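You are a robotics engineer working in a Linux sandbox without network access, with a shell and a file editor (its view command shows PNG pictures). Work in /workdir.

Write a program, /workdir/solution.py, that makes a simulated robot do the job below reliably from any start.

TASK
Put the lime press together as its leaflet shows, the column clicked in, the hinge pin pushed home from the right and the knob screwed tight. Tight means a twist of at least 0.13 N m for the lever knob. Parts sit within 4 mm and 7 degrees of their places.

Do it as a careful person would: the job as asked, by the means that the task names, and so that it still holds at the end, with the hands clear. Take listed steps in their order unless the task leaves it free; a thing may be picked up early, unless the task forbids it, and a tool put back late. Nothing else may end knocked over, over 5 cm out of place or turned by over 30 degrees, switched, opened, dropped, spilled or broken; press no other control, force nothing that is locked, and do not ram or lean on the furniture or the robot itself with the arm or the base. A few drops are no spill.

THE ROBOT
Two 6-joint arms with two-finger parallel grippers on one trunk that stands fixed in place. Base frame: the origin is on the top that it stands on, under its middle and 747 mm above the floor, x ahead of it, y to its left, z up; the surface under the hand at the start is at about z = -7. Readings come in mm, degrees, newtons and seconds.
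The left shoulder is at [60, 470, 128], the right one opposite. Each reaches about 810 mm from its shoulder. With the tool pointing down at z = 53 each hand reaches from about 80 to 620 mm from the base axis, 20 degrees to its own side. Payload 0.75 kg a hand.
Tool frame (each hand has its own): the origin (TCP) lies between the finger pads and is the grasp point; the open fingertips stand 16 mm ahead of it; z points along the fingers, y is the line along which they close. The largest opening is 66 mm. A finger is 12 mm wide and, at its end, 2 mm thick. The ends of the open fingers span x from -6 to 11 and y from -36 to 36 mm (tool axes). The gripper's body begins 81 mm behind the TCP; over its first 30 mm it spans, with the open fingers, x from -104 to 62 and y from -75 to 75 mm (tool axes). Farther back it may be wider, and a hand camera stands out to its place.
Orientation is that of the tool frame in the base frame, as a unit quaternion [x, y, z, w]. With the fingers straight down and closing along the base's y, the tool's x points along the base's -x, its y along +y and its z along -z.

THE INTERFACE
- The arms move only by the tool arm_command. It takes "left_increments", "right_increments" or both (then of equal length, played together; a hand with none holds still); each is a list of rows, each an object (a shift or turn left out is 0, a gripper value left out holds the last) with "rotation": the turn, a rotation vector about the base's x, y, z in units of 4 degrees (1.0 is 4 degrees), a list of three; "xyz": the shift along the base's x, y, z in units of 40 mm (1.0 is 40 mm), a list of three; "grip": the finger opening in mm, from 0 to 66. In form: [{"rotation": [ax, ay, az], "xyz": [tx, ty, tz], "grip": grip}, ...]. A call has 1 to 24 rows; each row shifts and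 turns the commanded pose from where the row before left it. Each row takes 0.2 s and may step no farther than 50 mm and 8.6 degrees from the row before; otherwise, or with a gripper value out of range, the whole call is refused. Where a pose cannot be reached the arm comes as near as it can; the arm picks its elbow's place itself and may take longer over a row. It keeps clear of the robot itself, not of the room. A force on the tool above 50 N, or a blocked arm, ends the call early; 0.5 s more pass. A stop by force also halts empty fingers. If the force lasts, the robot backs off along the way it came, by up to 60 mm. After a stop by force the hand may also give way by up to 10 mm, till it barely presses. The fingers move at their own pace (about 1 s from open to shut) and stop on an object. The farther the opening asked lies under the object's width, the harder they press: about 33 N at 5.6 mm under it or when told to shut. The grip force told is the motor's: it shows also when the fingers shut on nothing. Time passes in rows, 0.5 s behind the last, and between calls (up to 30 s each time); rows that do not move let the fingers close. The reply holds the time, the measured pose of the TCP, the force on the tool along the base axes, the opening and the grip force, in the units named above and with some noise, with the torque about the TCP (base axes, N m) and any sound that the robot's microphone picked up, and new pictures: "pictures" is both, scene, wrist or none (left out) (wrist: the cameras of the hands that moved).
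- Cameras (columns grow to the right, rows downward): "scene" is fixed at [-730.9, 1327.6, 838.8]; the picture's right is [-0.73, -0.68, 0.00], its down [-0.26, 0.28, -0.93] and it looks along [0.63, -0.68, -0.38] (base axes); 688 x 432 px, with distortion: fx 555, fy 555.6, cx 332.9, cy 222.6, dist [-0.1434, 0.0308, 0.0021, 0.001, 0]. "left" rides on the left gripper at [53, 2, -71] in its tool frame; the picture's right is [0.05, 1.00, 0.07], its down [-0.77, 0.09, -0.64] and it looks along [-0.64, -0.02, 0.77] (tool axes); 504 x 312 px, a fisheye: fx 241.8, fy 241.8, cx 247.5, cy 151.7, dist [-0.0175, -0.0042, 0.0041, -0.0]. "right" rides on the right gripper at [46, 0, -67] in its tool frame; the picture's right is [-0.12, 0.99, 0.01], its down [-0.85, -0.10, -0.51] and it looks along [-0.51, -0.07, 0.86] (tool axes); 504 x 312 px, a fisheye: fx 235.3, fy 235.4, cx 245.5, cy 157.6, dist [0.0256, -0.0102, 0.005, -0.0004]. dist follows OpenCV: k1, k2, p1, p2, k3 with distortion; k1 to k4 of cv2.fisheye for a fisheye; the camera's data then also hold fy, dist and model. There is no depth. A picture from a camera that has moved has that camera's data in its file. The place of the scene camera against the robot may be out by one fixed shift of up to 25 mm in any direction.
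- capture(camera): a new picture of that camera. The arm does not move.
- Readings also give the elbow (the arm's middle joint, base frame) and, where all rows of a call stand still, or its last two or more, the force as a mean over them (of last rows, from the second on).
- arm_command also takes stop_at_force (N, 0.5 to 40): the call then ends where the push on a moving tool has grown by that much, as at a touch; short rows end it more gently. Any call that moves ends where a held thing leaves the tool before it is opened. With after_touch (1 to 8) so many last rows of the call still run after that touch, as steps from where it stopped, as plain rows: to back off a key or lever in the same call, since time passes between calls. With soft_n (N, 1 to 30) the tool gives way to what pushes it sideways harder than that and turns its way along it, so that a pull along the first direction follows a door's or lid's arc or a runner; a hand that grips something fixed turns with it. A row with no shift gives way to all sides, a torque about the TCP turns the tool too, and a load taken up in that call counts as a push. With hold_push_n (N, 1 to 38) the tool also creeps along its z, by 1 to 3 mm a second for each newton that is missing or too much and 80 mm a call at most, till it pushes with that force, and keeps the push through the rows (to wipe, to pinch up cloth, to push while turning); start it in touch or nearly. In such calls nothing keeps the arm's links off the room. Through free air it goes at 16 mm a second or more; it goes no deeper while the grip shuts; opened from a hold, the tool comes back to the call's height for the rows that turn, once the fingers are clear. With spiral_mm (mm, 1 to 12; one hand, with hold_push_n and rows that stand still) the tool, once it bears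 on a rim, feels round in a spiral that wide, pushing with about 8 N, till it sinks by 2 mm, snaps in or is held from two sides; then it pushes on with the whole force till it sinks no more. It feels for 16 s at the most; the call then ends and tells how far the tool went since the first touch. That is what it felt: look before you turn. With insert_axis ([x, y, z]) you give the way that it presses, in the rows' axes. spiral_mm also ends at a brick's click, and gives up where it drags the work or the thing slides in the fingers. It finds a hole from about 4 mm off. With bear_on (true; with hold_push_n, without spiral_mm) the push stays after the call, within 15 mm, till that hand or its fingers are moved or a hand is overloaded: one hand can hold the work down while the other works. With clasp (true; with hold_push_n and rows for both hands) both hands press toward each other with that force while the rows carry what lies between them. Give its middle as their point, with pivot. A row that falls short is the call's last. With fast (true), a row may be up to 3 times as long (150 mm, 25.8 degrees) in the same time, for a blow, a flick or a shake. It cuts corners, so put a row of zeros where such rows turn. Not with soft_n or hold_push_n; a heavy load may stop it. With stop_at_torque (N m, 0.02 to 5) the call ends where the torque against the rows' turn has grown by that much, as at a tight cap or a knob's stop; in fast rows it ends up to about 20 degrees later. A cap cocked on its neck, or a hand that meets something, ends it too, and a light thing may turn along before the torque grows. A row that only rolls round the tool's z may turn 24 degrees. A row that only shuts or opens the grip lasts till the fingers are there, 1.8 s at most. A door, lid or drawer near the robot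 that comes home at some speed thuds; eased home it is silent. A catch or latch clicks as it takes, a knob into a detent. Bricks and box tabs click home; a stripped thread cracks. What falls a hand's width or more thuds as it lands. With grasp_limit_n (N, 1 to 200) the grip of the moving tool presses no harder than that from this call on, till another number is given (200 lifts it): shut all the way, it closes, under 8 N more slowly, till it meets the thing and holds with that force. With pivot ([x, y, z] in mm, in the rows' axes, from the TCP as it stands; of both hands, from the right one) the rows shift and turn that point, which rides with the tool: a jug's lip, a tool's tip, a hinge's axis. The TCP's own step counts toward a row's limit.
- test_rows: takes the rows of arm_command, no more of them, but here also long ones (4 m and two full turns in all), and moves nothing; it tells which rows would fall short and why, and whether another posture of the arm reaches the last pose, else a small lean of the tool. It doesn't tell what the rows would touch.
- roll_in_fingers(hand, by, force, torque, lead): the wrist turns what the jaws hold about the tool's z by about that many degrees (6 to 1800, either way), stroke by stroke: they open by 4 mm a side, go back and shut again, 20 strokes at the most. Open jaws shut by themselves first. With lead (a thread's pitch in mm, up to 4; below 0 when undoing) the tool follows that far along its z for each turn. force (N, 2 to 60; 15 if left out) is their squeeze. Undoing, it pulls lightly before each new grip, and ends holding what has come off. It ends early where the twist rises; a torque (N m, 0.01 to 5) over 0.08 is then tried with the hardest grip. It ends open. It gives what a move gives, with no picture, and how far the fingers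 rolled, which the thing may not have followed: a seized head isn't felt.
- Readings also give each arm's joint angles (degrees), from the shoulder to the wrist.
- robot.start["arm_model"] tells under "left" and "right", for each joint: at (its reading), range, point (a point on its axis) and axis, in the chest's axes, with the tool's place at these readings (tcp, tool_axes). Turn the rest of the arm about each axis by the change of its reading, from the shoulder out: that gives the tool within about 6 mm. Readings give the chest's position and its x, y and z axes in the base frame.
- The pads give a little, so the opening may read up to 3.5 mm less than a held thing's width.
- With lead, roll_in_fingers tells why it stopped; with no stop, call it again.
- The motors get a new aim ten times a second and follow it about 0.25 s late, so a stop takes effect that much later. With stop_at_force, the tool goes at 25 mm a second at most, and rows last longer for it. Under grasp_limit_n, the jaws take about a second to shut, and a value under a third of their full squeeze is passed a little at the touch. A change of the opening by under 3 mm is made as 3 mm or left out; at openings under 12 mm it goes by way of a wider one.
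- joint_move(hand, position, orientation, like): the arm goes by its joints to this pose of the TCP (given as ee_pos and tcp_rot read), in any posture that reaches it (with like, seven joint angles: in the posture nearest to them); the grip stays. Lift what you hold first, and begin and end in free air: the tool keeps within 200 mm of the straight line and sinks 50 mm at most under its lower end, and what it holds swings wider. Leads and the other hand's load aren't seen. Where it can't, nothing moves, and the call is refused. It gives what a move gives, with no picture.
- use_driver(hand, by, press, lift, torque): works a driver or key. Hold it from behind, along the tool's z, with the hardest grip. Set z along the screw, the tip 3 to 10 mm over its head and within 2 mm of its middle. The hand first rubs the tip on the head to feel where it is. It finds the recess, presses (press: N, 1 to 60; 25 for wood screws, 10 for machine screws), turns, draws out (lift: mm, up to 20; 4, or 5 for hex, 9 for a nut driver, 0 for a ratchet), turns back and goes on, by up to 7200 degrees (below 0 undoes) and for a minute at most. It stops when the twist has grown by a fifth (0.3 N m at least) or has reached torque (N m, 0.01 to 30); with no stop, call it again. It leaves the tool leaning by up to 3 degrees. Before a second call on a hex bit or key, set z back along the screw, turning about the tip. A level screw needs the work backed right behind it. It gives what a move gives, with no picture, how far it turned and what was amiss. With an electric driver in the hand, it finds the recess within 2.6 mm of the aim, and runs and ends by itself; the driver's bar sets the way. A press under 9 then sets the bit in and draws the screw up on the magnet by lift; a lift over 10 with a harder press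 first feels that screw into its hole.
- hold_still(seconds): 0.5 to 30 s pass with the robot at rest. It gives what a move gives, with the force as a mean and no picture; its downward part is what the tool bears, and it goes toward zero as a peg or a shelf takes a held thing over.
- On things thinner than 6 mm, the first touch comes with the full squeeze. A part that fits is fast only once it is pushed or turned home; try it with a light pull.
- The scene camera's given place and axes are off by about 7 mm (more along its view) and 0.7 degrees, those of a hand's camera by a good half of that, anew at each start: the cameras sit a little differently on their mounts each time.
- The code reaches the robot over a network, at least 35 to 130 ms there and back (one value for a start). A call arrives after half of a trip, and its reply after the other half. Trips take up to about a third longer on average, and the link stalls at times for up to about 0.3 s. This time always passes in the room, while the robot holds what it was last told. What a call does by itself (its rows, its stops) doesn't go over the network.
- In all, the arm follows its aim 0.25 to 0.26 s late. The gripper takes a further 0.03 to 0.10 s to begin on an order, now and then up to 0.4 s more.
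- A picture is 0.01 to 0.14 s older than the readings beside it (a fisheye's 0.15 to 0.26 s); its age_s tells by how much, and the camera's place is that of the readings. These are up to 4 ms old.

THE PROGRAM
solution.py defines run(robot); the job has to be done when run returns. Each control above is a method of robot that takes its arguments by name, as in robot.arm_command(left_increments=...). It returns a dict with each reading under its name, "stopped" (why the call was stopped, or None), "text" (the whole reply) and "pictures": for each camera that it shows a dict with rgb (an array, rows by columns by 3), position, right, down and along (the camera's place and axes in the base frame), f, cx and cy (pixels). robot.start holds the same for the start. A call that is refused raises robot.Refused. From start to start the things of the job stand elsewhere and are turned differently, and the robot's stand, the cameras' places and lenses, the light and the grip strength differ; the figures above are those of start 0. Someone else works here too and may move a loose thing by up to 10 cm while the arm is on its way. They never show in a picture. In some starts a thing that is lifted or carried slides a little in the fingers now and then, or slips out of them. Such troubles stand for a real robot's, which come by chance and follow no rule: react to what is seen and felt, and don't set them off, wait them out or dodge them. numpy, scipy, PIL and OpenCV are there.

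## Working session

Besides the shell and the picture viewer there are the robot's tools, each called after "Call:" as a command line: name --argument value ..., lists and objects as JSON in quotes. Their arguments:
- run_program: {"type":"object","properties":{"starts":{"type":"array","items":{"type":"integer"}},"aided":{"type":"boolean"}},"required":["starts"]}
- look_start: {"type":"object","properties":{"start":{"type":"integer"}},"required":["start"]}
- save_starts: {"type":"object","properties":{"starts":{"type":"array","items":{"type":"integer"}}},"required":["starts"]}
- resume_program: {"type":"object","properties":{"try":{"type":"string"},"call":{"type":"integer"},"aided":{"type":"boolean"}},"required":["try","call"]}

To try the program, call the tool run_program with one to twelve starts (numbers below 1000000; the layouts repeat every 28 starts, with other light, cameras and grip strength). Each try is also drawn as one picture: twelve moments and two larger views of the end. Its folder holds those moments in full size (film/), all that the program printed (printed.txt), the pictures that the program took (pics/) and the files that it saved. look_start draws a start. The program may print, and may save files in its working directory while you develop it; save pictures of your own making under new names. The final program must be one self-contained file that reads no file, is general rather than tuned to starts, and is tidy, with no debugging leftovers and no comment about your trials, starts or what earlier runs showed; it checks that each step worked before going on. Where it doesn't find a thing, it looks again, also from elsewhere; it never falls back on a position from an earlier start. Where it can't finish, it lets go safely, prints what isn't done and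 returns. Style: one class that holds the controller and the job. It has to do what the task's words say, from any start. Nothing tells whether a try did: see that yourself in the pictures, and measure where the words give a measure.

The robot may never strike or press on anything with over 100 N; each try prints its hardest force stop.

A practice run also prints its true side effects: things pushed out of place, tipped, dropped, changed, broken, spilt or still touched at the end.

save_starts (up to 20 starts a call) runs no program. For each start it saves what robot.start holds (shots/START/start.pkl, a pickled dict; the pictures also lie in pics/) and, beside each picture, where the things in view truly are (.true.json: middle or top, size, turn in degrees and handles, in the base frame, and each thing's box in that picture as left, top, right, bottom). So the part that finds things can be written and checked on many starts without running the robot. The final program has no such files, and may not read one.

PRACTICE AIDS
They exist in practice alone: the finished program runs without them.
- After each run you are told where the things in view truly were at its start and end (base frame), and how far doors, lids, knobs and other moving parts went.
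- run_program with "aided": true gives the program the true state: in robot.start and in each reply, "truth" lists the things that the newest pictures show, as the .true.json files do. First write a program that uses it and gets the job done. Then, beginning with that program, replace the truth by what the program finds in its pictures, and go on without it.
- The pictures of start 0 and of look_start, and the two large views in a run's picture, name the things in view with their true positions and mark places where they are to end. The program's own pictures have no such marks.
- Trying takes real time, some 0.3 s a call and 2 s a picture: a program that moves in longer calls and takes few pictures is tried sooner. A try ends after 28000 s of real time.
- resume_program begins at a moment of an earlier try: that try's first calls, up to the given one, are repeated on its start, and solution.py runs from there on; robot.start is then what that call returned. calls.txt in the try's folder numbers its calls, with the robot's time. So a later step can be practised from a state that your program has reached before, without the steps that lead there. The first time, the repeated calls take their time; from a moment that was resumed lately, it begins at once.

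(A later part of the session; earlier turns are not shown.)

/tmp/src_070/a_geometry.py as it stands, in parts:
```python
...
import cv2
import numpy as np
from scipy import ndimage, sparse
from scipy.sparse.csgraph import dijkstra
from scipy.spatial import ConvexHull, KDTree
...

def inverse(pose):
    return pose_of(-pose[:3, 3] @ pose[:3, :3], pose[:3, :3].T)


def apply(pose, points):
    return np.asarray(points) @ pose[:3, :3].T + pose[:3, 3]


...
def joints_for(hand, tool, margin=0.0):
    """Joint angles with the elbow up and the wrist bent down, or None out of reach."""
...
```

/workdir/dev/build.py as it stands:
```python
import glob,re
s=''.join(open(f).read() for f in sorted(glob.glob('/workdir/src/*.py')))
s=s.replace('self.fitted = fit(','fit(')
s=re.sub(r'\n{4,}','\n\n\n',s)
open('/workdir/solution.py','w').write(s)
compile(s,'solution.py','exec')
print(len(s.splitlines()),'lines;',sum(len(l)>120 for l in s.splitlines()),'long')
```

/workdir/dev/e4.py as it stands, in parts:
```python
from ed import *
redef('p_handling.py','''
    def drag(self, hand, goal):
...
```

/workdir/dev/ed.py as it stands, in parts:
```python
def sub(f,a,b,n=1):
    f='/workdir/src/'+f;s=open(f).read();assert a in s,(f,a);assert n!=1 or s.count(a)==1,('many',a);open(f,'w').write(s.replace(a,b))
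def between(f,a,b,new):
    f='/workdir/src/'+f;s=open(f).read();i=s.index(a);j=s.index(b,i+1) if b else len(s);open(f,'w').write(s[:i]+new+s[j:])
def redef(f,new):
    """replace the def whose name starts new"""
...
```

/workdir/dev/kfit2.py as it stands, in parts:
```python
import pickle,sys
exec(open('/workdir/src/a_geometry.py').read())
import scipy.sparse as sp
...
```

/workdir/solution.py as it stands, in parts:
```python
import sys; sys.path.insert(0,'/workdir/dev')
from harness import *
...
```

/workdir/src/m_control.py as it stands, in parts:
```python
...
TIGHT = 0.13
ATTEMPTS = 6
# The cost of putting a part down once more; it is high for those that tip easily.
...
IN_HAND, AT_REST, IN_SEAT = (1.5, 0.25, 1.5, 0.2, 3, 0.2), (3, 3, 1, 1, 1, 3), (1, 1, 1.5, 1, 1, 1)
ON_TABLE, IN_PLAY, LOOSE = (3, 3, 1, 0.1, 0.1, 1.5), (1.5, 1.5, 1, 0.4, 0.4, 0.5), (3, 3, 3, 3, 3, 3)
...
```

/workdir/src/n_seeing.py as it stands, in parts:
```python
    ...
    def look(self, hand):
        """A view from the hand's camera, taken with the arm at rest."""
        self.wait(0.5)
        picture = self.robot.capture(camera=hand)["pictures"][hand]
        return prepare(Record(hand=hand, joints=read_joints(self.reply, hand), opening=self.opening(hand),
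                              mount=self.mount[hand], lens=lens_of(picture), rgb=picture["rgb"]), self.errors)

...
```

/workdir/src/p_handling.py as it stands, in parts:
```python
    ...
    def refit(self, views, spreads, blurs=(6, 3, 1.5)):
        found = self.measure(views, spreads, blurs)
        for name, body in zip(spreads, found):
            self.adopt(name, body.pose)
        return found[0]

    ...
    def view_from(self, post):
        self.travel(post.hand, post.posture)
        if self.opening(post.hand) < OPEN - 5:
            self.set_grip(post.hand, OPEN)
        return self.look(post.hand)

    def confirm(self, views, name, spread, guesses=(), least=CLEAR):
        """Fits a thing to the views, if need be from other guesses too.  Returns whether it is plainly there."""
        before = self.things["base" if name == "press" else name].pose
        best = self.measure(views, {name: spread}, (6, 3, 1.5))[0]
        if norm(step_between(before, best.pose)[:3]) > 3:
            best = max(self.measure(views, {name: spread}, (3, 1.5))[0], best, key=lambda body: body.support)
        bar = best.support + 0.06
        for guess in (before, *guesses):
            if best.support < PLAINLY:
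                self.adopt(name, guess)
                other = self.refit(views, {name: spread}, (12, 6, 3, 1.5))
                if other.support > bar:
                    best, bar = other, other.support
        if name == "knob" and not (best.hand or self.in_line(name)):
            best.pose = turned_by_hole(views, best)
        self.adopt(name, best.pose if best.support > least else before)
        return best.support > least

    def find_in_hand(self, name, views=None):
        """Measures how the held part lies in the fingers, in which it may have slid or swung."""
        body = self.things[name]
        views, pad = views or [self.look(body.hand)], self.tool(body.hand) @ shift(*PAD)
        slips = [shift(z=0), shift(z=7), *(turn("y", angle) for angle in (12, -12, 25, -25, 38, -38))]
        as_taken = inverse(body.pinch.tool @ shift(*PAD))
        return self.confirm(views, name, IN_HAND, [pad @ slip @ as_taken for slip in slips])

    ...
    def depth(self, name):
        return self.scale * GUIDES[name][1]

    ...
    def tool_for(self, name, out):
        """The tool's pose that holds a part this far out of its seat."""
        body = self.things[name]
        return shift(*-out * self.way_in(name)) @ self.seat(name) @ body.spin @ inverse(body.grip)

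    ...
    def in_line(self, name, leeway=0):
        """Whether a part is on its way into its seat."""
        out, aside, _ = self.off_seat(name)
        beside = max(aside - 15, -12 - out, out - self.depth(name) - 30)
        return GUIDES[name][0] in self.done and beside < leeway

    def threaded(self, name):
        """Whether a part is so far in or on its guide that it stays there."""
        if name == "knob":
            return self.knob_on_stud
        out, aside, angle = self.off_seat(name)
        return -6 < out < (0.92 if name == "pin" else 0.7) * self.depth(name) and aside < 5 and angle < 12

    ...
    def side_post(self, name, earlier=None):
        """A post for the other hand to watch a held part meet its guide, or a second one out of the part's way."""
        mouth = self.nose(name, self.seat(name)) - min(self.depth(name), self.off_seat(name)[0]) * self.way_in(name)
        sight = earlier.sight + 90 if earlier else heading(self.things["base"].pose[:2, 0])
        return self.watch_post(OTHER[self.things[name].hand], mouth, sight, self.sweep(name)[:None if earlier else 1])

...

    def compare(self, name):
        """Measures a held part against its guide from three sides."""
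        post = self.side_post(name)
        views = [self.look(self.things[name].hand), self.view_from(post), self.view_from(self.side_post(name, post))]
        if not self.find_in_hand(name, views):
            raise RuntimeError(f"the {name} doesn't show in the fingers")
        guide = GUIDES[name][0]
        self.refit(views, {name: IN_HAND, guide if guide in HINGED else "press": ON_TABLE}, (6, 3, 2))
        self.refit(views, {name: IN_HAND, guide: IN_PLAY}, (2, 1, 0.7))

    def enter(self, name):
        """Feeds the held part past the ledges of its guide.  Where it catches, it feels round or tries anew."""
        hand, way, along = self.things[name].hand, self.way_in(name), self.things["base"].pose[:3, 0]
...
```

```bash
cd /workdir; cat src/o_planning.py; grep -n -A14 "^def strain" src/*.py
```

```text
    # ------------------------------------------------------------ planning

    def in_press(self, name):
        return in_press(name, self.scale)

    def seat(self, name):
        """Where a part belongs, going by the part that guides it."""
        guide = GUIDES[name][0]
        return self.things[guide].pose @ inverse(self.in_press(guide)) @ self.in_press(name)

    def reach(self, hand, name, pose, grip, cloud, seated=False, limit=np.inf):
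        """The cost of taking or leaving a part at a pose with a grip, and the part's turn that suits this best."""
        way = -pose[:3, 0] if seated and name == "pin" else UP
        if seated and name == "pin" and way[1] * np.sign(SHOULDER[hand][1]) < -0.15:
            return np.inf, None  # The arm that backs the press would have to cross this one.
        short = SHORT.get(name, 0) * seated
        lift = self.scale * GUIDES[name][1] + 22 - short if seated else LIFT + 15 * (name == "column")
        poses = [pose @ spin for spin in symmetries(name, self.scale)]
        for failed in () if seated else self.failed_grips:
            poses = [pose for pose in poses if np.abs((pose @ grip.tool - failed) / (0.3, 0.3, 0.3, 25)).max() > 1]
        tools = [shift(*short * way) @ pose @ grip.tool for pose in poses]
        opening = min(grip.width + 6, OPEN) if seated else grip.opening
        cost, index = easiest(hand, tools, lift * way, opening, cloud, self.table, limit, name == "head")
        return cost, None if index is None else poses[index]

    def ways(self, name, pose, cloud, seated=False):
        """The hands and grips that can take a part from a pose or leave it there, the easiest first."""
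        ways = []
        for hand, grip in itertools.product(HANDS, grips_for(name, self.scale)):
            if not seated or grip.cost < SHIFT_ONLY:
                cost, turned = self.reach(hand, name, pose, grip, cloud, seated)
                if turned is not None:
                    ways.append(Record(hand=hand, grip=grip, start=turned, cost=cost + grip.cost))
        return sorted(ways, key=lambda way: way.cost)

    def way_held(self, name):
        body = self.things[name]
        return Record(hand=body.hand, grip=Record(**{**vars(body.pinch), "tool": inverse(body.grip)}), cost=0)

    def best_move(self, name, ways, goal, cloud, seated=False, limit=np.inf):
        """The best of the ways to take a part that also bring it to the goal, or None."""
        best = None
        for way in ways:
            if way.cost < limit and (not seated or way.grip.cost < SHIFT_ONLY):
                cost, turned = self.reach(way.hand, name, goal, way.grip, cloud, seated, limit - way.cost)
                if turned is not None:
                    limit = way.cost + cost
                    best = Record(**{**vars(way), "cost": limit, "spin": inverse(goal) @ turned, "goal": turned})
        return best

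    def press_before(self, name, base):
        """Points on the press, as far as it is built before this part, and on what stays round it."""
        earlier = ["base", *SEATS][:list(SEATS).index(name) + 1]
        clouds = [apply(base @ self.in_press(other), self.shape(other).cloud).T for other in earlier]
        return np.concatenate([self.obstacles(without=["base", *SEATS]), *clouds], axis=1)

    def site_for_press(self):
        """A path for the base to where both arms can work on the press, and the parts that lie in its way."""
        loose = [name for name in SEATS if name != "column"]
        fixed = self.obstacles(without=["base", *loose]).T
        clouds = [apply(self.things[name].pose, self.shape(name).cloud) for name in loose]
        routes = slides(self.things["base"], [fixed[fixed[:, 2] < self.table + 100], *clouds])
        ways = {name: self.ways(name, self.things[name].pose, self.after(name)) for name in SEATS}
        effort = routes.steps / 6 + 2 * (routes.steps > 0) + 999 * (routes.met & 1)
        effort += sum(DETOUR[name] * (routes.met >> bit & 1) for bit, name in enumerate(loose, 1))
        effort += (np.maximum(210 - np.abs(routes.origins), 0) / 30) ** 2
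        stretch = 0
        for hand, ahead, easy in (("left", BOWL_X, 560), ("left", 0, 540), ("right", 0, 490), ("right", STUD_X, 430)):
            reach = np.abs(routes.origins + ahead * routes.turns - flat(SHOULDER[hand]))
            stretch += (np.maximum(reach - easy, 0) / 40) ** 2
        sites = []
        for node in np.argsort(effort + stretch)[:4000]:
            if len(sites) < 36 and effort[node] < 99 and all(
                    np.hypot(abs(routes.origins[node] - routes.origins[site.node]) / 55,
                             abs(routes.turns[node] - routes.turns[site.node]) / 0.33) > 1 for site in sites):
                site = Record(node=node, path=[], cost=effort[node],
                              blocking=[name for bit, name in enumerate(loose, 1) if routes.met[node] >> bit & 1])
                while node >= 0:
                    site.path.insert(0, shift(*at_height(routes.origins[node], self.table))
                                     @ turn("z", np.angle(routes.turns[node], deg=True)))
                    node = routes.before[node]
                self.rate_site(site, ways, min((other.cost for other in sites), default=np.inf))
                sites.append(site)
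        return min(sites, key=lambda site: site.cost)

    def after(self, name):
        """Points on what still lies about when it is this part's turn."""
        return self.obstacles(without=["base", *SEATS][:list(SEATS).index(name) + 2])

    def rate_site(self, site, ways, limit):
        """Adds the cost of fitting the parts at a site, and notes those that the press would hem in."""
        base = site.path[-1]
        for name in SEATS:
            if site.cost < limit:
                site.cost += self.fitting_cost(name, base, None if name in site.blocking else ways[name])
        for name in SEATS:
            if site.cost < limit and ways[name] and name not in site.blocking:
                cloud = np.concatenate([self.after(name), *(self.press_before(name, base @ turn("z", off))
                                                            for off in (-5, 5))], axis=1)
                cramped = self.ways(name, self.things[name].pose, cloud)
                if not cramped or cramped[0].cost > ways[name][0].cost + DETOUR[name]:
                    site.blocking.append(name)
                    site.cost += DETOUR[name]

    def fitting_cost(self, name, base, ways):
        """How hard it is to fit a part to a press at this pose: in one of these ways, or else by a detour."""
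        seat, cloud = base @ self.in_press(name), self.press_before(name, base)
        any_way = [Record(hand=hand, grip=grip, cost=grip.cost)
                   for grip in grips_for(name, self.scale) for hand in HANDS]
        best = self.best_move(name, any_way, seat, cloud, True)
        if not best or ways is None:
            return best.cost if best else 100
        direct = self.best_move(name, ways, seat, cloud, True, best.cost + DETOUR[name])
        return direct.cost if direct else best.cost + DETOUR[name]

    def move_aside(self, name, base, path=()):
        """The best move that stands a part off the path, where it can be taken for a press at this pose."""
        cloud = np.concatenate([self.obstacles(without=[name]),
                                *(apply(pose, self.shape("base").cloud[::3]).T for pose in path[::-3])], axis=1)
        body = self.things[name]
        taking = [self.way_held(name)] if body.hand else self.ways(name, body.pose, self.obstacles(without=[name]))
        seating = self.ways(name, base @ self.in_press(name), self.press_before(name, base), True)
        taking, seating = ([way for hand in HANDS for way in [way for way in ways if way.hand == hand][:6]]
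                           for ways in (taking, seating))
        here, best, limit = flat(self.things[name].pose[:3, 3]), None, np.inf
        for place in sorted(lattice(120 - 480j, 560 + 330j, 30).ravel(), key=lambda place: abs(place - here)):
            for yaw in range(0, 360, 360 if name in ROUND else 30) if taking and seating else ():
                toll = abs(place - here) / 200
                if toll + min(way.cost for way in taking) + min(way.cost for way in seating) > limit - 0.5:
                    break
                goal = shift(*at_height(place, self.table)) @ turn("z", yaw) @ resting_poses(name, self.scale)[0]
                room = part_room(self.shape(name), goal, cloud)
                toll += (FAR - room) / 12
                onward = room > 18 and self.best_move(name, seating, goal, cloud, limit=limit - toll)
                move = onward and self.best_move(name, taking, goal, cloud, limit=limit - toll - onward.cost)
                if move:
                    best, limit = move, toll + onward.cost + move.cost
                    best.onward = onward.cost
        return best

    def best_pass(self, name, givers):
        """The best of these ways to hold a part out so that the other hand can take it with a better grip, or None."""
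        cloud, options = self.obstacles(without=[name]), []
        # How the round knob lies in the fingers hardly shows, so the table has to set it upright.
        seating = [] if name == "knob" else self.ways(name, self.seat(name), cloud, True)
        seating = {(way.hand, id(way.grip)): way for way in seating}
        grips = [grip for grip in grips_for(name, self.scale) if grip.cost < SHIFT_ONLY]
        for giver, grip, spin in itertools.product(givers, grips, symmetries(name, self.scale, 30)):
            onward = seating.get((OTHER[giver.hand], id(grip)))
            angle = angle_between(giver.grip.tool[:3, 2], (spin @ grip.tool)[:3, 2])
            cost = giver.cost + (onward.cost if onward else grip.cost + 12) + ((angle - 115) / 30) ** 2
            options.append(Record(cost=cost, giver=giver, hand=OTHER[giver.hand], grip=grip, spin=spin, onward=onward))
        for option in sorted(options, key=lambda option: option.cost):
            given, taken = option.giver.grip, option.spin @ option.grip.tool
            fingers = np.concatenate([apply(given.tool, hand_cloud(round(given.width) + more)) for more in (0, 8)]).T
            if all(hand_fits(taken @ shift(z=-back), opening, fingers, 3) for back, opening in (
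                    (0, option.grip.width), (0, option.grip.opening), (20, option.grip.opening), (BACK_OFF, OPEN))):
                option.pose = self.meeting(name, {option.giver.hand: given.tool, option.hand: taken}, cloud)
                if option.pose is not None:
                    return option
        return None

    def meeting(self, name, tools, cloud):
        """The pose of a part that suits both arms best for holding it with these tools, or None."""
        options = []
        for pose in meeting_poses(tools["left"], tools["right"]):
            pose = shift(*pose[:3, 3] - apply(pose, self.shape(name).middle)) @ pose
            postures = [(hand, joints_for(hand, pose @ tools[hand] @ shift(z=-back), 8))
                        for hand in HANDS for back in (0, BACK_OFF)]
            options.append((sum(strain(q, True) for _, q in postures) / 2 + pose[2, 3] / 100, pose, postures))
        for cost, pose, postures in sorted(options, key=lambda option: option[0]):
            if cost < 16 and part_room(self.shape(name), pose, cloud) > 30 and all(
                    arm_room(hand, q, OPEN, cloud, self.table) > 30 for hand, q in postures):
                return pose
        return None

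src/h_grips.py:60:def strain(q, heavy=False):
src/h_grips.py-61-    """How awkward a posture is.  The shoulder can't lift a heavy part far out."""
src/h_grips.py-62-    if q is None or q[4] < 14 or q[2] < 26 or wrist_radius(q) < 100:
src/h_grips.py-63-        return np.inf
src/h_grips.py-64-    elbow, forearm, wrist, roll = np.abs(q[2:]).tolist()
src/h_grips.py-65-    excess = ((60 - elbow) / 20, (36 - elbow) / 5, (35 - wrist) / 15, (wrist - 110) / 10, (forearm - 60) / 35,
src/h_grips.py-66-              (roll - 140) / 20, (170 - wrist_radius(q)) / 35, heavy * (wrist_radius(q) - 450) / 20)
src/h_grips.py-67-    return sum(part * part for part in excess if part > 0) + (forearm / 120) ** 2 + (roll / 300) ** 2
src/h_grips.py-68-
src/h_grips.py-69-
src/h_grips.py-70-def easiest(hand, tools, lift, opening, cloud, floor, limit=np.inf, heavy=False):
src/h_grips.py-71-    """Which of the tool's poses is easiest to reach, also backed off and lifted: its cost and its index."""
src/h_grips.py-72-    options = []
src/h_grips.py-73-    for index, tool in enumerate(tools):
src/h_grips.py-74-        if tool[2, 2] < -0.3 and strain(joints_for(hand, tool, 5)) < limit:
```

```bash
cd /workdir/dev; cat > /tmp/e.py <<'E'
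import sys;sys.path.insert(0,'/workdir/dev')
from ed import *
between('a_geometry.py','def inverse(pose):','def apply(pose','')
sub('a_geometry.py','import numpy as np\n','import numpy as np\nfrom numpy.linalg import inv as inverse\n')
sub('p_handling.py','not (best.hand or self.in_line(name)):','not (best.hand or self.knob_on_stud or self.in_line(name)):')
sub('m_control.py','ATTEMPTS = 6','ATTEMPTS = 8')
redef('p_handling.py','''
    def compare(self, name):
        """Measures a held part against its guide from three sides."""
        hand, guide, post = self.things[name].hand, GUIDES[name][0], self.side_post(name)
        views = [self.look(hand), self.view_from(post), self.view_from(self.side_post(name, post))]
        if not self.find_in_hand(name, views):
            raise RuntimeError(f"the {name} doesn't show in the fingers")
        self.refit(views, {name: IN_HAND, guide if guide in HINGED else "press": ON_TABLE}, (6, 3, 2))
        self.refit(views, {name: IN_HAND, guide: IN_PLAY}, (2, 1, 0.7))
        if not self.threaded(name) and joints_for(hand, self.tool_for(name, self.depth(name) + 20)) is None:
            raise RuntimeError(f"the {name} has swung too far in the fingers")
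''')
E
python /tmp/e.py; grep -n "^def norm" -A6 ../src/a_geometry.py; python build.py; python unused.py; wc -l ../solution.py; cp ../solution.py solution_076.py; H=50 ./lg 074_start159 880 960 | cut -c1-160
```

```text
66:def norm(vectors):
67-    return np.sqrt(np.sum(np.square(vectors), axis=-1))
68-
69-
70-def unit(vectors):
71-    return vectors / (norm(vectors)[..., None] + 1e-12)
72-
2522 lines; 0 long
unused defs ['__init__']
once []
fields {None} set()
blank3 [] blank2 in class []
2522 ../solution.py
882 adv -.3 n3 [.1 .4 .2] r0.5 F [4 7 2]
888 adv -.5 n6 [-.2 .6 .5] r0.1 F [0 1 2]
897 m2 press s0.58/485 [-.6 -.9 .5 .1 .1 .1]
897 m2 spring s0.63/113 [1 3.5 -.8 1.6 0 .2]
897 !! Trying again, as the spring is off its seat.
907 m2 press s0.57/753 [-2 -1 1.3 -.2 0 -.5]
914 m2 press s0.56/814 [.2 .1 .5 .1 .1 .1]
914 m15 spring s0.56/110 [-1.7 -3 2.5 1 2.4 4.4]
915 # grasp spring right c0.5 [-5 0 43 0 140 0]
918 m3 spring s0.54/58 [2.7 5.4 -2.3 -.1 -1.1 .4]
925 adv -.3 n6 [.5 0 .4] r0.1 F [-2 -5 1]
926 grip 32.0 32.8
928 m1 spring s0.66/76 [.5 -.4 -.9 .2 .9 -.3]
928 adv -12.5 n0 [.4 1.2 12.6] r5.3 F [-4 -7 0]
928 adv -3.5 n0 [.4 1.2 3.6] r5.3 F [-4 -7 0]
937 m3 press s0.55/573 [-2.1 -5.2 -2.4 0 0 .1]
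937 m5 spring s0.57/119 [.8 .5 3 1.4 -2.4 -.2]
937 ## fitted spring 937
939 # grasp head right c0.2 [49 0 38 -177 0 31]
943 m1 head s0.71/154 [.3 -1.3 -.3 .2 -.2 -.4]
950 adv -.8 n6 [.1 .2 .8] r0.2 F [2 0 3]
951 grip 19.1 33.4
954 m1 head s0.73/146 [-.4 -.1 .4 -.2 .1 0]
958 m1 head s0.69/147 [.2 0 -.7 .2 .6 -.1]
```

Call:
run_program --starts '[175,176,177,178,179,180,181,182,183,184,185,186]'

```text
start 175: the program ran to its end; ended at 1480 s after 1187 calls; force stops 0; side effects: none; picture: runs/076_start175/film.png
truly, at the start (base frame, mm): lime press base middle [349.0, -47.0, 39.0], turned -98.0 degrees; steel juice cup middle [201.0, -142.0, 20.0], turned 109.0 degrees; funnel holder middle [420.0, -200.0, 8.0], turned -83.0 degrees; press funnel middle [467.0, 222.0, 14.0], turned 89.0 degrees; return spring middle [327.0, -360.0, 17.0], turned 38.0 degrees; press head middle [439.0, -303.0, 11.0], turned -93.0 degrees; press lever middle [510.0, 28.0, 20.0], turned -20.0 degrees; hinge pin middle [278.0, 271.0, 4.0], turned -10.0 degrees; press column middle [392.0, 196.0, 89.0], turned 99.0 degrees; lever knob middle [165.0, -12.0, 10.0], turned -137.0 degrees; press parts rack middle [323.0, 151.0, 15.0], turned -87.0 degrees; lime press leaflet middle [607.0, -357.0, 118.0], turned -89.0 degrees; green clay cup middle [318.0, 409.0, 20.0], turned -80.0 degrees
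truly, at the end (base frame, mm): lime press base middle [316.0, -46.0, 39.0], turned 2.0 degrees; steel juice cup middle [318.0, -70.0, 31.0], turned 60.0 degrees; funnel holder middle [317.0, -41.0, 95.0], turned 2.0 degrees; press funnel middle [318.0, -71.0, 84.0], turned 160.0 degrees; strainer cone middle [318.0, -71.0, 111.0], turned 7.0 degrees; return spring middle [315.0, 5.0, 131.0], turned -162.0 degrees; press head middle [317.0, -38.0, 169.0], turned 2.0 degrees; press lever middle [318.0, -70.0, 210.0], turned 3.0 degrees; hinge pin middle [318.0, 5.0, 211.0], turned 3.0 degrees; press column middle [315.0, 5.0, 136.0], turned 2.0 degrees; lever knob middle [321.0, -145.0, 235.0], turned -25.0 degrees; green clay cup middle [318.0, 409.0, 20.0], turned -80.0 degrees; yellow clay cup middle [269.0, 530.0, 20.0], turned -108.0 degrees; blue clay cup middle [410.0, 505.0, 20.0], turned -111.0 degrees; press parts rack middle [323.0, 152.0, 15.0], turned -86.0 degrees; lime press leaflet middle [607.0, -357.0, 118.0], turned -89.0 degrees
Trying again, as the cup has slipped out of the fingers.
The lime press is put together.

start 176: the program ran to its end; ended at 1498 s after 1166 calls; force stops 0; side effects: none; picture: runs/076_start176/film.png
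truly, at the start (base frame, mm): lime press base middle [332.0, -3.0, 33.0], turned -90.0 degrees; steel juice cup middle [159.0, -28.0, 16.0], turned -73.0 degrees; funnel holder middle [379.0, -235.0, 4.0], turned -99.0 degrees; press funnel middle [226.0, 282.0, 10.0], turned 53.0 degrees; strainer cone middle [82.0, -155.0, 9.0], turned -53.0 degrees; return spring middle [307.0, -475.0, 13.0], turned -75.0 degrees; press head middle [363.0, -388.0, 7.0], turned -158.0 degrees; press lever middle [535.0, 51.0, 15.0], turned 101.0 degrees; hinge pin middle [390.0, 264.0, 0.0], turned 104.0 degrees; press column middle [432.0, 194.0, 81.0], turned 81.0 degrees; lever knob middle [117.0, 118.0, 6.0], turned -109.0 degrees; press parts rack middle [360.0, 166.0, 11.0], turned -99.0 degrees; lime press leaflet middle [612.0, -295.0, 135.0], turned -93.0 degrees; green clay cup middle [339.0, 438.0, 16.0], turned -94.0 degrees
truly, at the end (base frame, mm): lime press base middle [308.0, -7.0, 33.0], turned 7.0 degrees; steel juice cup middle [311.0, -31.0, 26.0], turned -15.0 degrees; funnel holder middle [307.0, -3.0, 86.0], turned 7.0 degrees; press funnel middle [310.0, -31.0, 76.0], turned 37.0 degrees; strainer cone middle [310.0, -31.0, 102.0], turned -88.0 degrees; return spring middle [302.0, 39.0, 121.0], turned 97.0 degrees; press head middle [307.0, 0.0, 156.0], turned 7.0 degrees; press lever middle [309.0, -29.0, 194.0], turned 6.0 degrees; hinge pin middle [305.0, 40.0, 196.0], turned 6.0 degrees; press column middle [302.0, 40.0, 125.0], turned 7.0 degrees; lever knob middle [317.0, -99.0, 219.0], turned 85.0 degrees; green clay cup middle [339.0, 438.0, 16.0], turned -94.0 degrees; yellow clay cup middle [227.0, 577.0, 16.0], turned -80.0 degrees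; blue clay cup middle [346.0, 610.0, 16.0], turned -110.0 degrees; lime press leaflet middle [612.0, -295.0, 135.0], turned -93.0 degrees; press parts rack middle [359.0, 168.0, 11.0], turned -99.0 degrees
Trying again, as the cup has slipped out of the fingers.
The lime press is put together.

start 177: the program ran to its end; ended at 1664 s after 1295 calls; force stops 0; side effects: none; picture: runs/076_start177/film.png
truly, at the start (base frame, mm): lime press base middle [303.0, -169.0, 45.0], turned 75.0 degrees; steel juice cup middle [145.0, -156.0, 26.0], turned 102.0 degrees; funnel holder middle [402.0, -329.0, 13.0], turned 168.0 degrees; press funnel middle [406.0, 40.0, 30.0], turned 144.0 degrees; strainer cone middle [166.0, -289.0, 18.0], turned 108.0 degrees; return spring middle [295.0, -304.0, 23.0], turned -109.0 degrees; press head middle [287.0, -453.0, 17.0], turned 18.0 degrees; press lever middle [115.0, 58.0, 25.0], turned 166.0 degrees; hinge pin middle [374.0, 181.0, 20.0], turned -117.0 degrees; press column middle [455.0, 186.0, 97.0], turned 123.0 degrees; lever knob middle [296.0, -54.0, 15.0], turned -180.0 degrees; blue clay cup middle [420.0, 463.0, 24.0], turned -76.0 degrees; green clay cup middle [302.0, 425.0, 24.0], turned -128.0 degrees; yellow clay cup middle [244.0, 504.0, 24.0], turned -119.0 degrees; deck rest middle [419.0, 685.0, 5.0], turned -91.0 degrees; lime press leaflet middle [610.0, -383.0, 132.0], turned -91.0 degrees
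truly, at the end (base frame, mm): lime press base middle [251.0, -97.0, 45.0], turned 55.0 degrees; steel juice cup middle [273.0, -111.0, 37.0], turned 96.0 degrees; funnel holder middle [248.0, -94.0, 103.0], turned 55.0 degrees; press funnel middle [273.0, -112.0, 91.0], turned 177.0 degrees; strainer cone middle [273.0, -113.0, 119.0], turned 177.0 degrees; return spring middle [208.0, -67.0, 140.0], turned -57.0 degrees; press head middle [245.0, -92.0, 179.0], turned 55.0 degrees; press lever middle [271.0, -110.0, 220.0], turned 55.0 degrees; hinge pin middle [211.0, -64.0, 221.0], turned 55.0 degrees; press column middle [209.0, -66.0, 145.0], turned 55.0 degrees; lever knob middle [334.0, -155.0, 247.0], turned -147.0 degrees; green clay cup middle [302.0, 425.0, 24.0], turned -128.0 degrees; yellow clay cup middle [244.0, 504.0, 24.0], turned -119.0 degrees; blue clay cup middle [420.0, 463.0, 24.0], turned -76.0 degrees; lime press leaflet middle [610.0, -383.0, 132.0], turned -91.0 degrees
Trying again, as the base isn't where it was.
The lime press is put together.

start 178: the program ran to its end; ended at 1431 s after 1174 calls; force stops 0; side effects: none; picture: runs/076_start178/film.png
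truly, at the start (base frame, mm): lime press base middle [354.0, -112.0, 34.0], turned -81.0 degrees; steel juice cup middle [193.0, -338.0, 17.0], turned -165.0 degrees; funnel holder middle [577.0, -100.0, 6.0], turned -150.0 degrees; press funnel middle [205.0, 58.0, 11.0], turned 171.0 degrees; strainer cone middle [472.0, -195.0, 10.0], turned 3.0 degrees; return spring middle [216.0, -435.0, 14.0], turned -126.0 degrees; press head middle [341.0, -390.0, 9.0], turned 127.0 degrees; press lever middle [527.0, 166.0, 16.0], turned 161.0 degrees; hinge pin middle [380.0, 72.0, 11.0], turned -120.0 degrees; press column middle [416.0, 116.0, 80.0], turned 89.0 degrees; lever knob middle [215.0, -183.0, 8.0], turned -178.0 degrees; press parts rack middle [351.0, 80.0, 12.0], turned -91.0 degrees; lime press leaflet middle [600.0, -414.0, 134.0], turned -94.0 degrees; green clay cup middle [358.0, 306.0, 21.0], turned -130.0 degrees
truly, at the end (base frame, mm): lime press base middle [255.0, -93.0, 34.0], turned -131.0 degrees; steel juice cup middle [238.0, -77.0, 27.0], turned -74.0 degrees; funnel holder middle [258.0, -96.0, 86.0], turned -131.0 degrees; press funnel middle [237.0, -77.0, 76.0], turned -152.0 degrees; strainer cone middle [236.0, -77.0, 101.0], turned -71.0 degrees; return spring middle [289.0, -123.0, 118.0], turned 129.0 degrees; press head middle [260.0, -97.0, 153.0], turned -132.0 degrees; press lever middle [239.0, -78.0, 190.0], turned -131.0 degrees; hinge pin middle [287.0, -125.0, 191.0], turned -131.0 degrees; press column middle [290.0, -123.0, 123.0], turned 48.0 degrees; lever knob middle [187.0, -33.0, 213.0], turned -60.0 degrees; yellow clay cup middle [271.0, 414.0, 21.0], turned -62.0 degrees; green clay cup middle [358.0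, 306.0, 21.0], turned -130.0 degrees; blue clay cup middle [463.0, 436.0, 21.0], turned -64.0 degrees; lime press leaflet middle [600.0, -414.0, 134.0], turned -94.0 degrees
The lime press is put together.

start 179: the program ran to its end; ended at 1472 s after 1171 calls; force stops 0; side effects: none; picture: runs/076_start179/film.png
truly, at the start (base frame, mm): lime press base middle [389.0, -45.0, 41.0], turned -79.0 degrees; steel juice cup middle [293.0, -190.0, 23.0], turned -162.0 degrees; funnel holder middle [457.0, -256.0, 11.0], turned 59.0 degrees; press funnel middle [196.0, 153.0, 17.0], turned 29.0 degrees; strainer cone middle [145.0, -266.0, 15.0], turned -95.0 degrees; return spring middle [306.0, -319.0, 20.0], turned 159.0 degrees; press head middle [375.0, -429.0, 14.0], turned 59.0 degrees; press lever middle [523.0, -79.0, 22.0], turned 1.0 degrees; hinge pin middle [439.0, 142.0, 17.0], turned 28.0 degrees; press column middle [487.0, 185.0, 91.0], turned 90.0 degrees; lever knob middle [220.0, -84.0, 12.0], turned 132.0 degrees; deck rest middle [422.0, 696.0, 4.0], turned -76.0 degrees; blue clay cup middle [441.0, 467.0, 25.0], turned -77.0 degrees; yellow clay cup middle [257.0, 530.0, 25.0], turned -116.0 degrees; green clay cup middle [307.0, 441.0, 25.0], turned -119.0 degrees; tasting carrier leaflet middle [649.0, 712.0, 139.0], turned -90.0 degrees
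truly, at the end (base frame, mm): lime press base middle [324.0, -48.0, 41.0], turned 27.0 degrees; steel juice cup middle [335.0, -70.0, 34.0], turned -165.0 degrees; funnel holder middle [322.0, -44.0, 96.0], turned 27.0 degrees; press funnel middle [335.0, -71.0, 86.0], turned 25.0 degrees; strainer cone middle [334.0, -71.0, 113.0], turned -53.0 degrees; return spring middle [301.0, -4.0, 132.0], turned 175.0 degrees; press head middle [320.0, -41.0, 169.0], turned 27.0 degrees; press lever middle [333.0, -68.0, 209.0], turned 26.0 degrees; hinge pin middle [304.0, -2.0, 210.0], turned 27.0 degrees; press column middle [301.0, -3.0, 137.0], turned 27.0 degrees; lever knob middle [366.0, -135.0, 234.0], turned 146.0 degrees; green clay cup middle [307.0, 441.0, 25.0], turned -119.0 degrees; yellow clay cup middle [257.0, 530.0, 25.0], turned -116.0 degrees; blue clay cup middle [441.0, 467.0, 25.0], turned -77.0 degrees; lime press leaflet middle [654.0, -353.0, 139.0], turned -90.0 degrees; press parts rack middle [415.0, 149.0, 18.0], turned -88.0 degrees
The lime press is put together.

start 180: the program ran to its end; ended at 1507 s after 1205 calls; force stops 0; side effects: none; picture: runs/076_start180/film.png
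truly, at the start (base frame, mm): lime press base middle [385.0, -115.0, 39.0], turned -93.0 degrees; steel juice cup middle [289.0, -458.0, 22.0], turned -16.0 degrees; funnel holder middle [443.0, -226.0, 11.0], turned 67.0 degrees; press funnel middle [164.0, 60.0, 17.0], turned 131.0 degrees; strainer cone middle [218.0, -172.0, 15.0], turned 22.0 degrees; return spring middle [286.0, -378.0, 19.0], turned 56.0 degrees; press head middle [418.0, -369.0, 14.0], turned 72.0 degrees; press lever middle [389.0, 78.0, 31.0], turned -74.0 degrees; hinge pin middle [283.0, 205.0, 7.0], turned 159.0 degrees; press column middle [384.0, 115.0, 87.0], turned 100.0 degrees; lever knob middle [185.0, -111.0, 13.0], turned -5.0 degrees; press parts rack middle [325.0, 66.0, 17.0], turned -80.0 degrees; lime press leaflet middle [634.0, -386.0, 132.0], turned -90.0 degrees; green clay cup middle [315.0, 345.0, 25.0], turned -132.0 degrees
truly, at the end (base frame, mm): lime press base middle [305.0, -118.0, 39.0], turned 35.0 degrees; steel juice cup middle [319.0, -136.0, 33.0], turned 79.0 degrees; funnel holder middle [303.0, -114.0, 92.0], turned 35.0 degrees; press funnel middle [319.0, -137.0, 83.0], turned 20.0 degrees; strainer cone middle [318.0, -137.0, 108.0], turned 130.0 degrees; return spring middle [278.0, -79.0, 126.0], turned 64.0 degrees; press head middle [302.0, -112.0, 161.0], turned 35.0 degrees; press lever middle [317.0, -135.0, 199.0], turned 35.0 degrees; hinge pin middle [280.0, -77.0, 200.0], turned 35.0 degrees; press column middle [278.0, -79.0, 130.0], turned 35.0 degrees; lever knob middle [358.0, -192.0, 222.0], turned 12.0 degrees; yellow clay cup middle [267.0, 507.0, 25.0], turned -86.0 degrees; blue clay cup middle [428.0, 487.0, 25.0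], turned -60.0 degrees; lime press leaflet middle [634.0, -386.0, 132.0], turned -90.0 degrees
The lime press is put together.

start 181: the program ran to its end; ended at 1484 s after 1147 calls; force stops 0; side effects: none; picture: runs/076_start181/film.png
truly, at the start (base frame, mm): lime press base middle [394.0, -120.0, 37.0], turned -87.0 degrees; steel juice cup middle [252.0, -343.0, 19.0], turned 15.0 degrees; funnel holder middle [478.0, -279.0, 8.0], turned -91.0 degrees; press funnel middle [457.0, 218.0, 13.0], turned -22.0 degrees; strainer cone middle [143.0, -291.0, 12.0], turned -64.0 degrees; return spring middle [371.0, -267.0, 16.0], turned -36.0 degrees; press head middle [403.0, -380.0, 11.0], turned -78.0 degrees; press lever middle [555.0, -57.0, 19.0], turned 21.0 degrees; hinge pin middle [305.0, -9.0, 4.0], turned -156.0 degrees; press column middle [432.0, 123.0, 85.0], turned -94.0 degrees; lever knob middle [212.0, 5.0, 9.0], turned -126.0 degrees; press parts rack middle [360.0, 92.0, 14.0], turned -96.0 degrees; lime press leaflet middle [647.0, -371.0, 122.0], turned -91.0 degrees; green clay cup middle [332.0, 402.0, 23.0], turned -43.0 degrees
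truly, at the end (base frame, mm): lime press base middle [223.0, -97.0, 37.0], turned 71.0 degrees; steel juice cup middle [246.0, -104.0, 30.0], turned -46.0 degrees; funnel holder middle [219.0, -96.0, 91.0], turned 72.0 degrees; press funnel middle [246.0, -105.0, 80.0], turned -60.0 degrees; strainer cone middle [246.0, -105.0, 106.0], turned -7.0 degrees; return spring middle [178.0, -82.0, 125.0], turned -38.0 degrees; press head middle [216.0, -94.0, 161.0], turned 72.0 degrees; press lever middle [244.0, -105.0, 200.0], turned 71.0 degrees; hinge pin middle [179.0, -79.0, 201.0], turned 72.0 degrees; press column middle [177.0, -82.0, 130.0], turned -108.0 degrees; lever knob middle [312.0, -128.0, 225.0], turned 107.0 degrees; green clay cup middle [332.0, 402.0, 23.0], turned -43.0 degrees; yellow clay cup middle [237.0, 430.0, 23.0], turned -147.0 degrees; blue clay cup middle [424.0, 409.0, 23.0], turned -80.0 degrees
Trying again, as the cup isn't where it was.
The lime press is put together.

start 182: the program ran to its end; ended at 1198 s after 989 calls; force stops 0; side effects: none; picture: runs/076_start182/film.png
truly, at the start (base frame, mm): lime press base middle [368.0, -56.0, 39.0], turned -4.0 degrees; steel juice cup middle [257.0, -185.0, 21.0], turned 92.0 degrees; funnel holder middle [406.0, -246.0, 8.0], turned -152.0 degrees; press funnel middle [195.0, 139.0, 14.0], turned 122.0 degrees; strainer cone middle [185.0, -76.0, 13.0], turned -65.0 degrees; return spring middle [94.0, -243.0, 17.0], turned 138.0 degrees; press head middle [357.0, -441.0, 11.0], turned 20.0 degrees; press lever middle [507.0, 27.0, 20.0], turned -19.0 degrees; hinge pin middle [313.0, 332.0, 4.0], turned 121.0 degrees; press column middle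 [443.0, 213.0, 91.0], turned -84.0 degrees; lever knob middle [215.0, 55.0, 10.0], turned -41.0 degrees; press parts rack middle [377.0, 161.0, 15.0], turned -81.0 degrees; lime press leaflet middle [612.0, -333.0, 136.0], turned -95.0 degrees; green clay cup middle [327.0, 469.0, 23.0], turned -95.0 degrees
truly, at the end (base frame, mm): lime press base middle [369.0, -56.0, 39.0], turned -4.0 degrees; steel juice cup middle [367.0, -82.0, 32.0], turned 103.0 degrees; funnel holder middle [369.0, -51.0, 97.0], turned -4.0 degrees; press funnel middle [367.0, -80.0, 87.0], turned 87.0 degrees; strainer cone middle [368.0, -81.0, 115.0], turned -114.0 degrees; return spring middle [372.0, -3.0, 134.0], turned 44.0 degrees; press head middle [369.0, -48.0, 173.0], turned -4.0 degrees; press lever middle [368.0, -79.0, 215.0], turned -3.0 degrees; hinge pin middle [375.0, -4.0, 216.0], turned -4.0 degrees; press column middle [372.0, -4.0, 139.0], turned 176.0 degrees; lever knob middle [364.0, -156.0, 241.0], turned -95.0 degrees; green clay cup middle [327.0, 469.0, 23.0], turned -95.0 degrees; yellow clay cup middle [265.0, 575.0, 23.0], turned -150.0 degrees; blue clay cup middle [454.0, 516.0, 23.0], turned -132.0 degrees; press parts rack middle [377.0, 162.0, 15.0], turned -81.0 degrees; lime press leaflet middle [612.0, -333.0, 136.0], turned -95.0 degrees
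The lime press is put together.

start 183: the program ran to its end; ended at 1453 s after 1175 calls; force stops 0; side effects: none; picture: runs/076_start183/film.png
truly, at the start (base frame, mm): lime press base middle [317.0, -23.0, 36.0], turned -171.0 degrees; steel juice cup middle [105.0, -143.0, 19.0], turned 33.0 degrees; funnel holder middle [268.0, -178.0, 8.0], turned -104.0 degrees; press funnel middle [464.0, 58.0, 14.0], turned 147.0 degrees; strainer cone middle [322.0, -297.0, 13.0], turned -107.0 degrees; return spring middle [196.0, 29.0, 17.0], turned 110.0 degrees; press head middle [204.0, -392.0, 11.0], turned 36.0 degrees; press lever middle [125.0, 168.0, 28.0], turned 86.0 degrees; hinge pin middle [228.0, 314.0, 4.0], turned -63.0 degrees; press column middle [230.0, 198.0, 83.0], turned 73.0 degrees; lever knob middle [125.0, 25.0, 10.0], turned 48.0 degrees; press parts rack middle [156.0, 182.0, 15.0], turned -107.0 degrees; lime press leaflet middle [529.0, -272.0, 137.0], turned -92.0 degrees
truly, at the end (base frame, mm): lime press base middle [305.0, -50.0, 36.0], turned 30.0 degrees; steel juice cup middle [317.0, -70.0, 30.0], turned 40.0 degrees; funnel holder middle [303.0, -46.0, 89.0], turned 30.0 degrees; press funnel middle [316.0, -71.0, 79.0], turned -176.0 degrees; strainer cone middle [317.0, -71.0, 105.0], turned 9.0 degrees; return spring middle [282.0, -9.0, 122.0], turned 90.0 degrees; press head middle [302.0, -44.0, 157.0], turned 30.0 degrees; press lever middle [315.0, -68.0, 194.0], turned 30.0 degrees; hinge pin middle [284.0, -8.0, 196.0], turned 29.0 degrees; press column middle [282.0, -10.0, 127.0], turned 30.0 degrees; lever knob middle [350.0, -129.0, 218.0], turned 121.0 degrees; green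 clay cup middle [307.0, 435.0, 22.0], turned -107.0 degrees; blue clay cup middle [287.0, 557.0, 22.0], turned -128.0 degrees; lime press leaflet middle [529.0, -272.0, 137.0], turned -92.0 degrees; press parts rack middle [156.0, 182.0, 15.0], turned -107.0 degrees
The lime press is put together.

start 184: the program ran to its end; ended at 1571 s after 1179 calls; force stops 0; side effects: none; picture: runs/076_start184/film.png
truly, at the start (base frame, mm): lime press base middle [401.0, -104.0, 33.0], turned 171.0 degrees; steel juice cup middle [419.0, -266.0, 16.0], turned 112.0 degrees; funnel holder middle [556.0, -41.0, 5.0], turned 168.0 degrees; press funnel middle [387.0, 230.0, 11.0], turned 154.0 degrees; strainer cone middle [340.0, -372.0, 9.0], turned 52.0 degrees; return spring middle [322.0, -499.0, 13.0], turned 11.0 degrees; press head middle [429.0, -387.0, 8.0], turned -162.0 degrees; press lever middle [382.0, 55.0, 25.0], turned -100.0 degrees; hinge pin middle [284.0, 186.0, 1.0], turned 152.0 degrees; press column middle [448.0, 121.0, 81.0], turned 90.0 degrees; lever knob middle [197.0, -83.0, 7.0], turned -159.0 degrees; press parts rack middle [381.0, 85.0, 12.0], turned -91.0 degrees; green clay cup middle [376.0, 389.0, 17.0], turned -40.0 degrees
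truly, at the end (base frame, mm): lime press base middle [102.0, -122.0, 33.0], turned -151.0 degrees; steel juice cup middle [90.0, -100.0, 27.0], turned 65.0 degrees; funnel holder middle [104.0, -125.0, 86.0], turned -151.0 degrees; press funnel middle [90.0, -101.0, 76.0], turned 89.0 degrees; strainer cone middle [90.0, -100.0, 102.0], turned -56.0 degrees; return spring middle [124.0, -163.0, 120.0], turned -128.0 degrees; press head middle [105.0, -128.0, 156.0], turned -151.0 degrees; press lever middle [91.0, -102.0, 194.0], turned -151.0 degrees; hinge pin middle [122.0, -164.0, 195.0], turned -151.0 degrees; press column middle [125.0, -163.0, 125.0], turned 29.0 degrees; lever knob middle [56.0, -41.0, 218.0], turned -119.0 degrees; yellow clay cup middle [209.0, 409.0, 17.0], turned -56.0 degrees; green clay cup middle [376.0, 389.0, 17.0], turned -40.0 degrees; blue clay cup middle [404.0, 478.0, 17.0], turned -35.0 degrees
The lime press is put together.

start 185: the program ran to its end; ended at 1338 s after 1021 calls; force stops 0; side effects: none; picture: runs/076_start185/film.png
truly, at the start (base frame, mm): lime press base middle [361.0, -55.0, 42.0], turned -88.0 degrees; steel juice cup middle [168.0, -134.0, 23.0], turned -45.0 degrees; funnel holder middle [404.0, -236.0, 10.0], turned -100.0 degrees; press funnel middle [170.0, 2.0, 17.0], turned 84.0 degrees; strainer cone middle [146.0, -262.0, 15.0], turned 105.0 degrees; return spring middle [363.0, -343.0, 20.0], turned -32.0 degrees; press head middle [357.0, -406.0, 14.0], turned 84.0 degrees; press lever middle [248.0, 267.0, 22.0], turned 121.0 degrees; hinge pin middle [433.0, 295.0, 6.0], turned -93.0 degrees; press column middle [419.0, 204.0, 94.0], turned 96.0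 degrees; lever knob middle [129.0, 134.0, 12.0], turned -159.0 degrees; press parts rack middle [351.0, 155.0, 18.0], turned -84.0 degrees; lime press leaflet middle [621.0, -297.0, 130.0], turned -92.0 degrees
truly, at the end (base frame, mm): lime press base middle [291.0, -57.0, 42.0], turned 0.0 degrees; steel juice cup middle [291.0, -83.0, 34.0], turned -45.0 degrees; funnel holder middle [291.0, -53.0, 100.0], turned 0.0 degrees; press funnel middle [291.0, -82.0, 89.0], turned 114.0 degrees; strainer cone middle [291.0, -82.0, 117.0], turned 30.0 degrees; return spring middle [291.0, -5.0, 137.0], turned 86.0 degrees; press head middle [291.0, -50.0, 175.0], turned 0.0 degrees; press lever middle [291.0, -81.0, 217.0], turned 0.0 degrees; hinge pin middle [294.0, -5.0, 218.0], turned 0.0 degrees; press column middle [291.0, -5.0, 142.0], turned 0.0 degrees; lever knob middle [292.0, -158.0, 243.0], turned 76.0 degrees; yellow clay cup middle [313.0, 519.0, 23.0], turned -115.0 degrees; blue clay cup middle [470.0, 535.0, 23.0], turned -51.0 degrees; press parts rack middle [351.0, 156.0, 18.0], turned -84.0 degrees
The lime press is put together.

start 186: the program ran to its end; ended at 1300 s after 1067 calls; force stops 0; side effects: none; picture: runs/076_start186/film.png
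truly, at the start (base frame, mm): lime press base middle [370.0, -89.0, 45.0], turned -72.0 degrees; steel juice cup middle [153.0, -100.0, 26.0], turned -177.0 degrees; funnel holder middle [435.0, -239.0, 13.0], turned -121.0 degrees; press funnel middle [532.0, 18.0, 19.0], turned -51.0 degrees; strainer cone middle [238.0, -269.0, 18.0], turned 128.0 degrees; return spring middle [348.0, -369.0, 23.0], turned -7.0 degrees; press head middle [467.0, -398.0, 16.0], turned -25.0 degrees; press lever middle [311.0, 291.0, 25.0], turned -65.0 degrees; hinge pin middle [279.0, 58.0, 19.0], turned 160.0 degrees; press column middle [422.0, 158.0, 97.0], turned -80.0 degrees; lever knob middle [219.0, -17.0, 15.0], turned -29.0 degrees; blue clay cup middle [357.0, 461.0, 27.0], turned -145.0 degrees; green clay cup middle [281.0, 347.0, 27.0], turned -41.0 degrees; yellow clay cup middle [213.0, 436.0, 27.0], turned -36.0 degrees; deck rest middle [376.0, 693.0, 5.0], turned -85.0 degrees; tasting carrier leaflet middle [592.0, 722.0, 141.0], turned -86.0 degrees
truly, at the end (base frame, mm): lime press base middle [329.0, -80.0, 45.0], turned 4.0 degrees; steel juice cup middle [331.0, -105.0, 37.0], turned -179.0 degrees; funnel holder middle [329.0, -75.0, 103.0], turned 4.0 degrees; press funnel middle [331.0, -106.0, 92.0], turned 20.0 degrees; strainer cone middle [331.0, -106.0, 120.0], turned 72.0 degrees; return spring middle [326.0, -29.0, 140.0], turned -52.0 degrees; press head middle [329.0, -72.0, 179.0], turned 4.0 degrees; press lever middle [331.0, -103.0, 220.0], turned 4.0 degrees; hinge pin middle [329.0, -27.0, 222.0], turned 4.0 degrees; press column middle [326.0, -28.0, 145.0], turned -176.0 degrees; lever knob middle [337.0, -180.0, 247.0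], turned -48.0 degrees; blue clay cup middle [357.0, 461.0, 27.0], turned -145.0 degrees
The lime press is put together.
```

View /workdir/runs/076_start175/film.png

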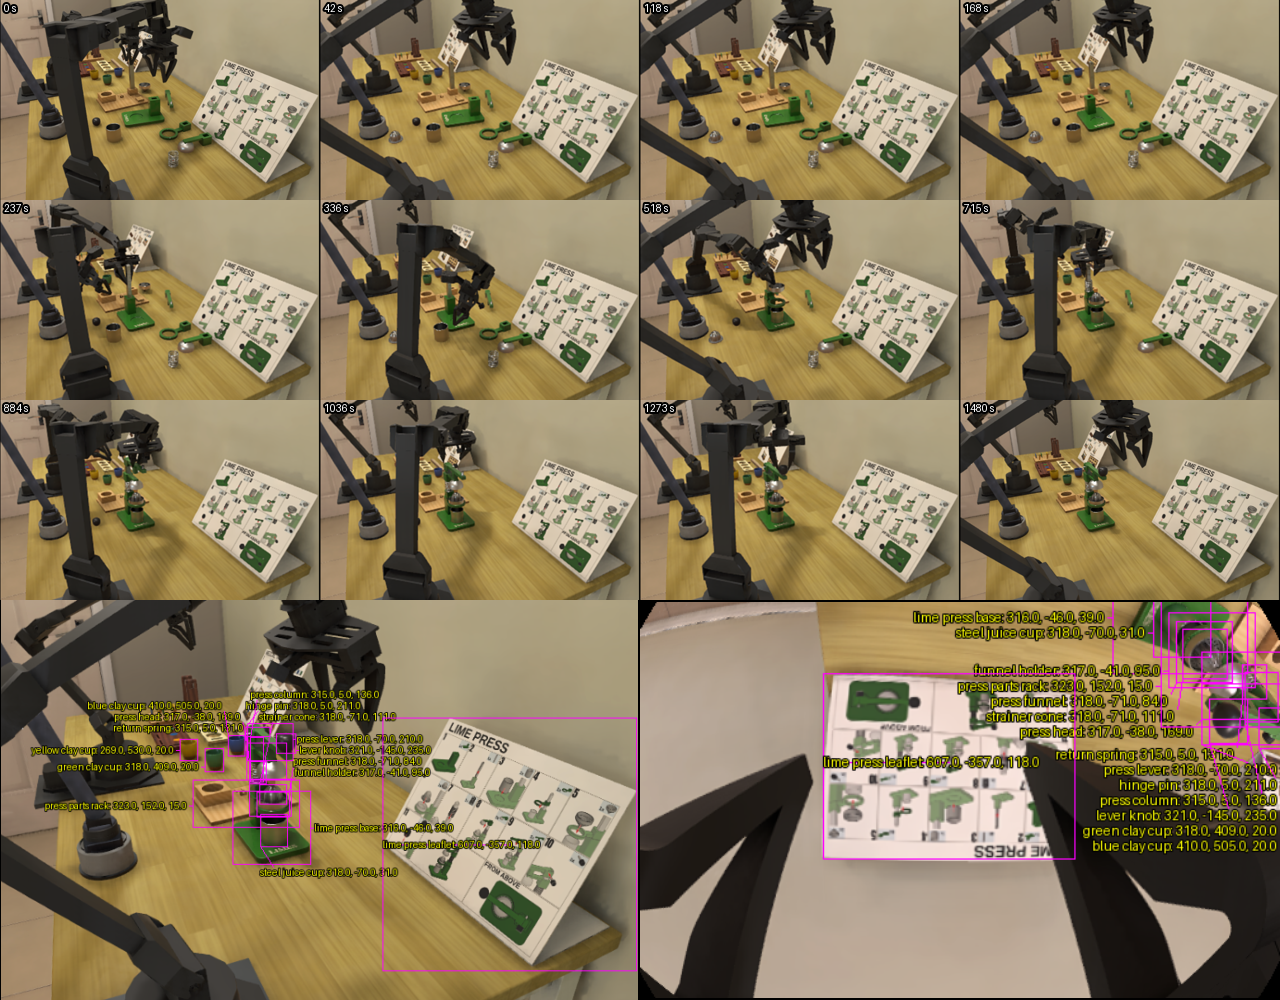

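```bash
cd /workdir; ls runs/076_start175 runs/076_start175/film; grep -c . runs/076_start175/calls.txt; grep -i -n -e "left the tool" -e thud -e stopped runs/076_start17[56]/calls.txt | cut -c1-250 | head; sed -n 1,5p runs/076_start175/calls.txt | cut -c1-250
```

```text
runs/076_start175:
calls.txt
film
film.png
pics
printed.txt
solution.py

runs/076_start175/film:
00_0s.png
01_42s.png
02_118s.png
03_168s.png
04_237s.png
05_336s.png
06_518s.png
07_715s.png
08_884s.png
09_1036s.png
10_1273s.png
11_1480s.png
1187
1 3.6 s arm_command
2 6.2 s arm_command
3 9.4 s arm_command
4 10.5 s hold_still
5 10.5 s capture
```

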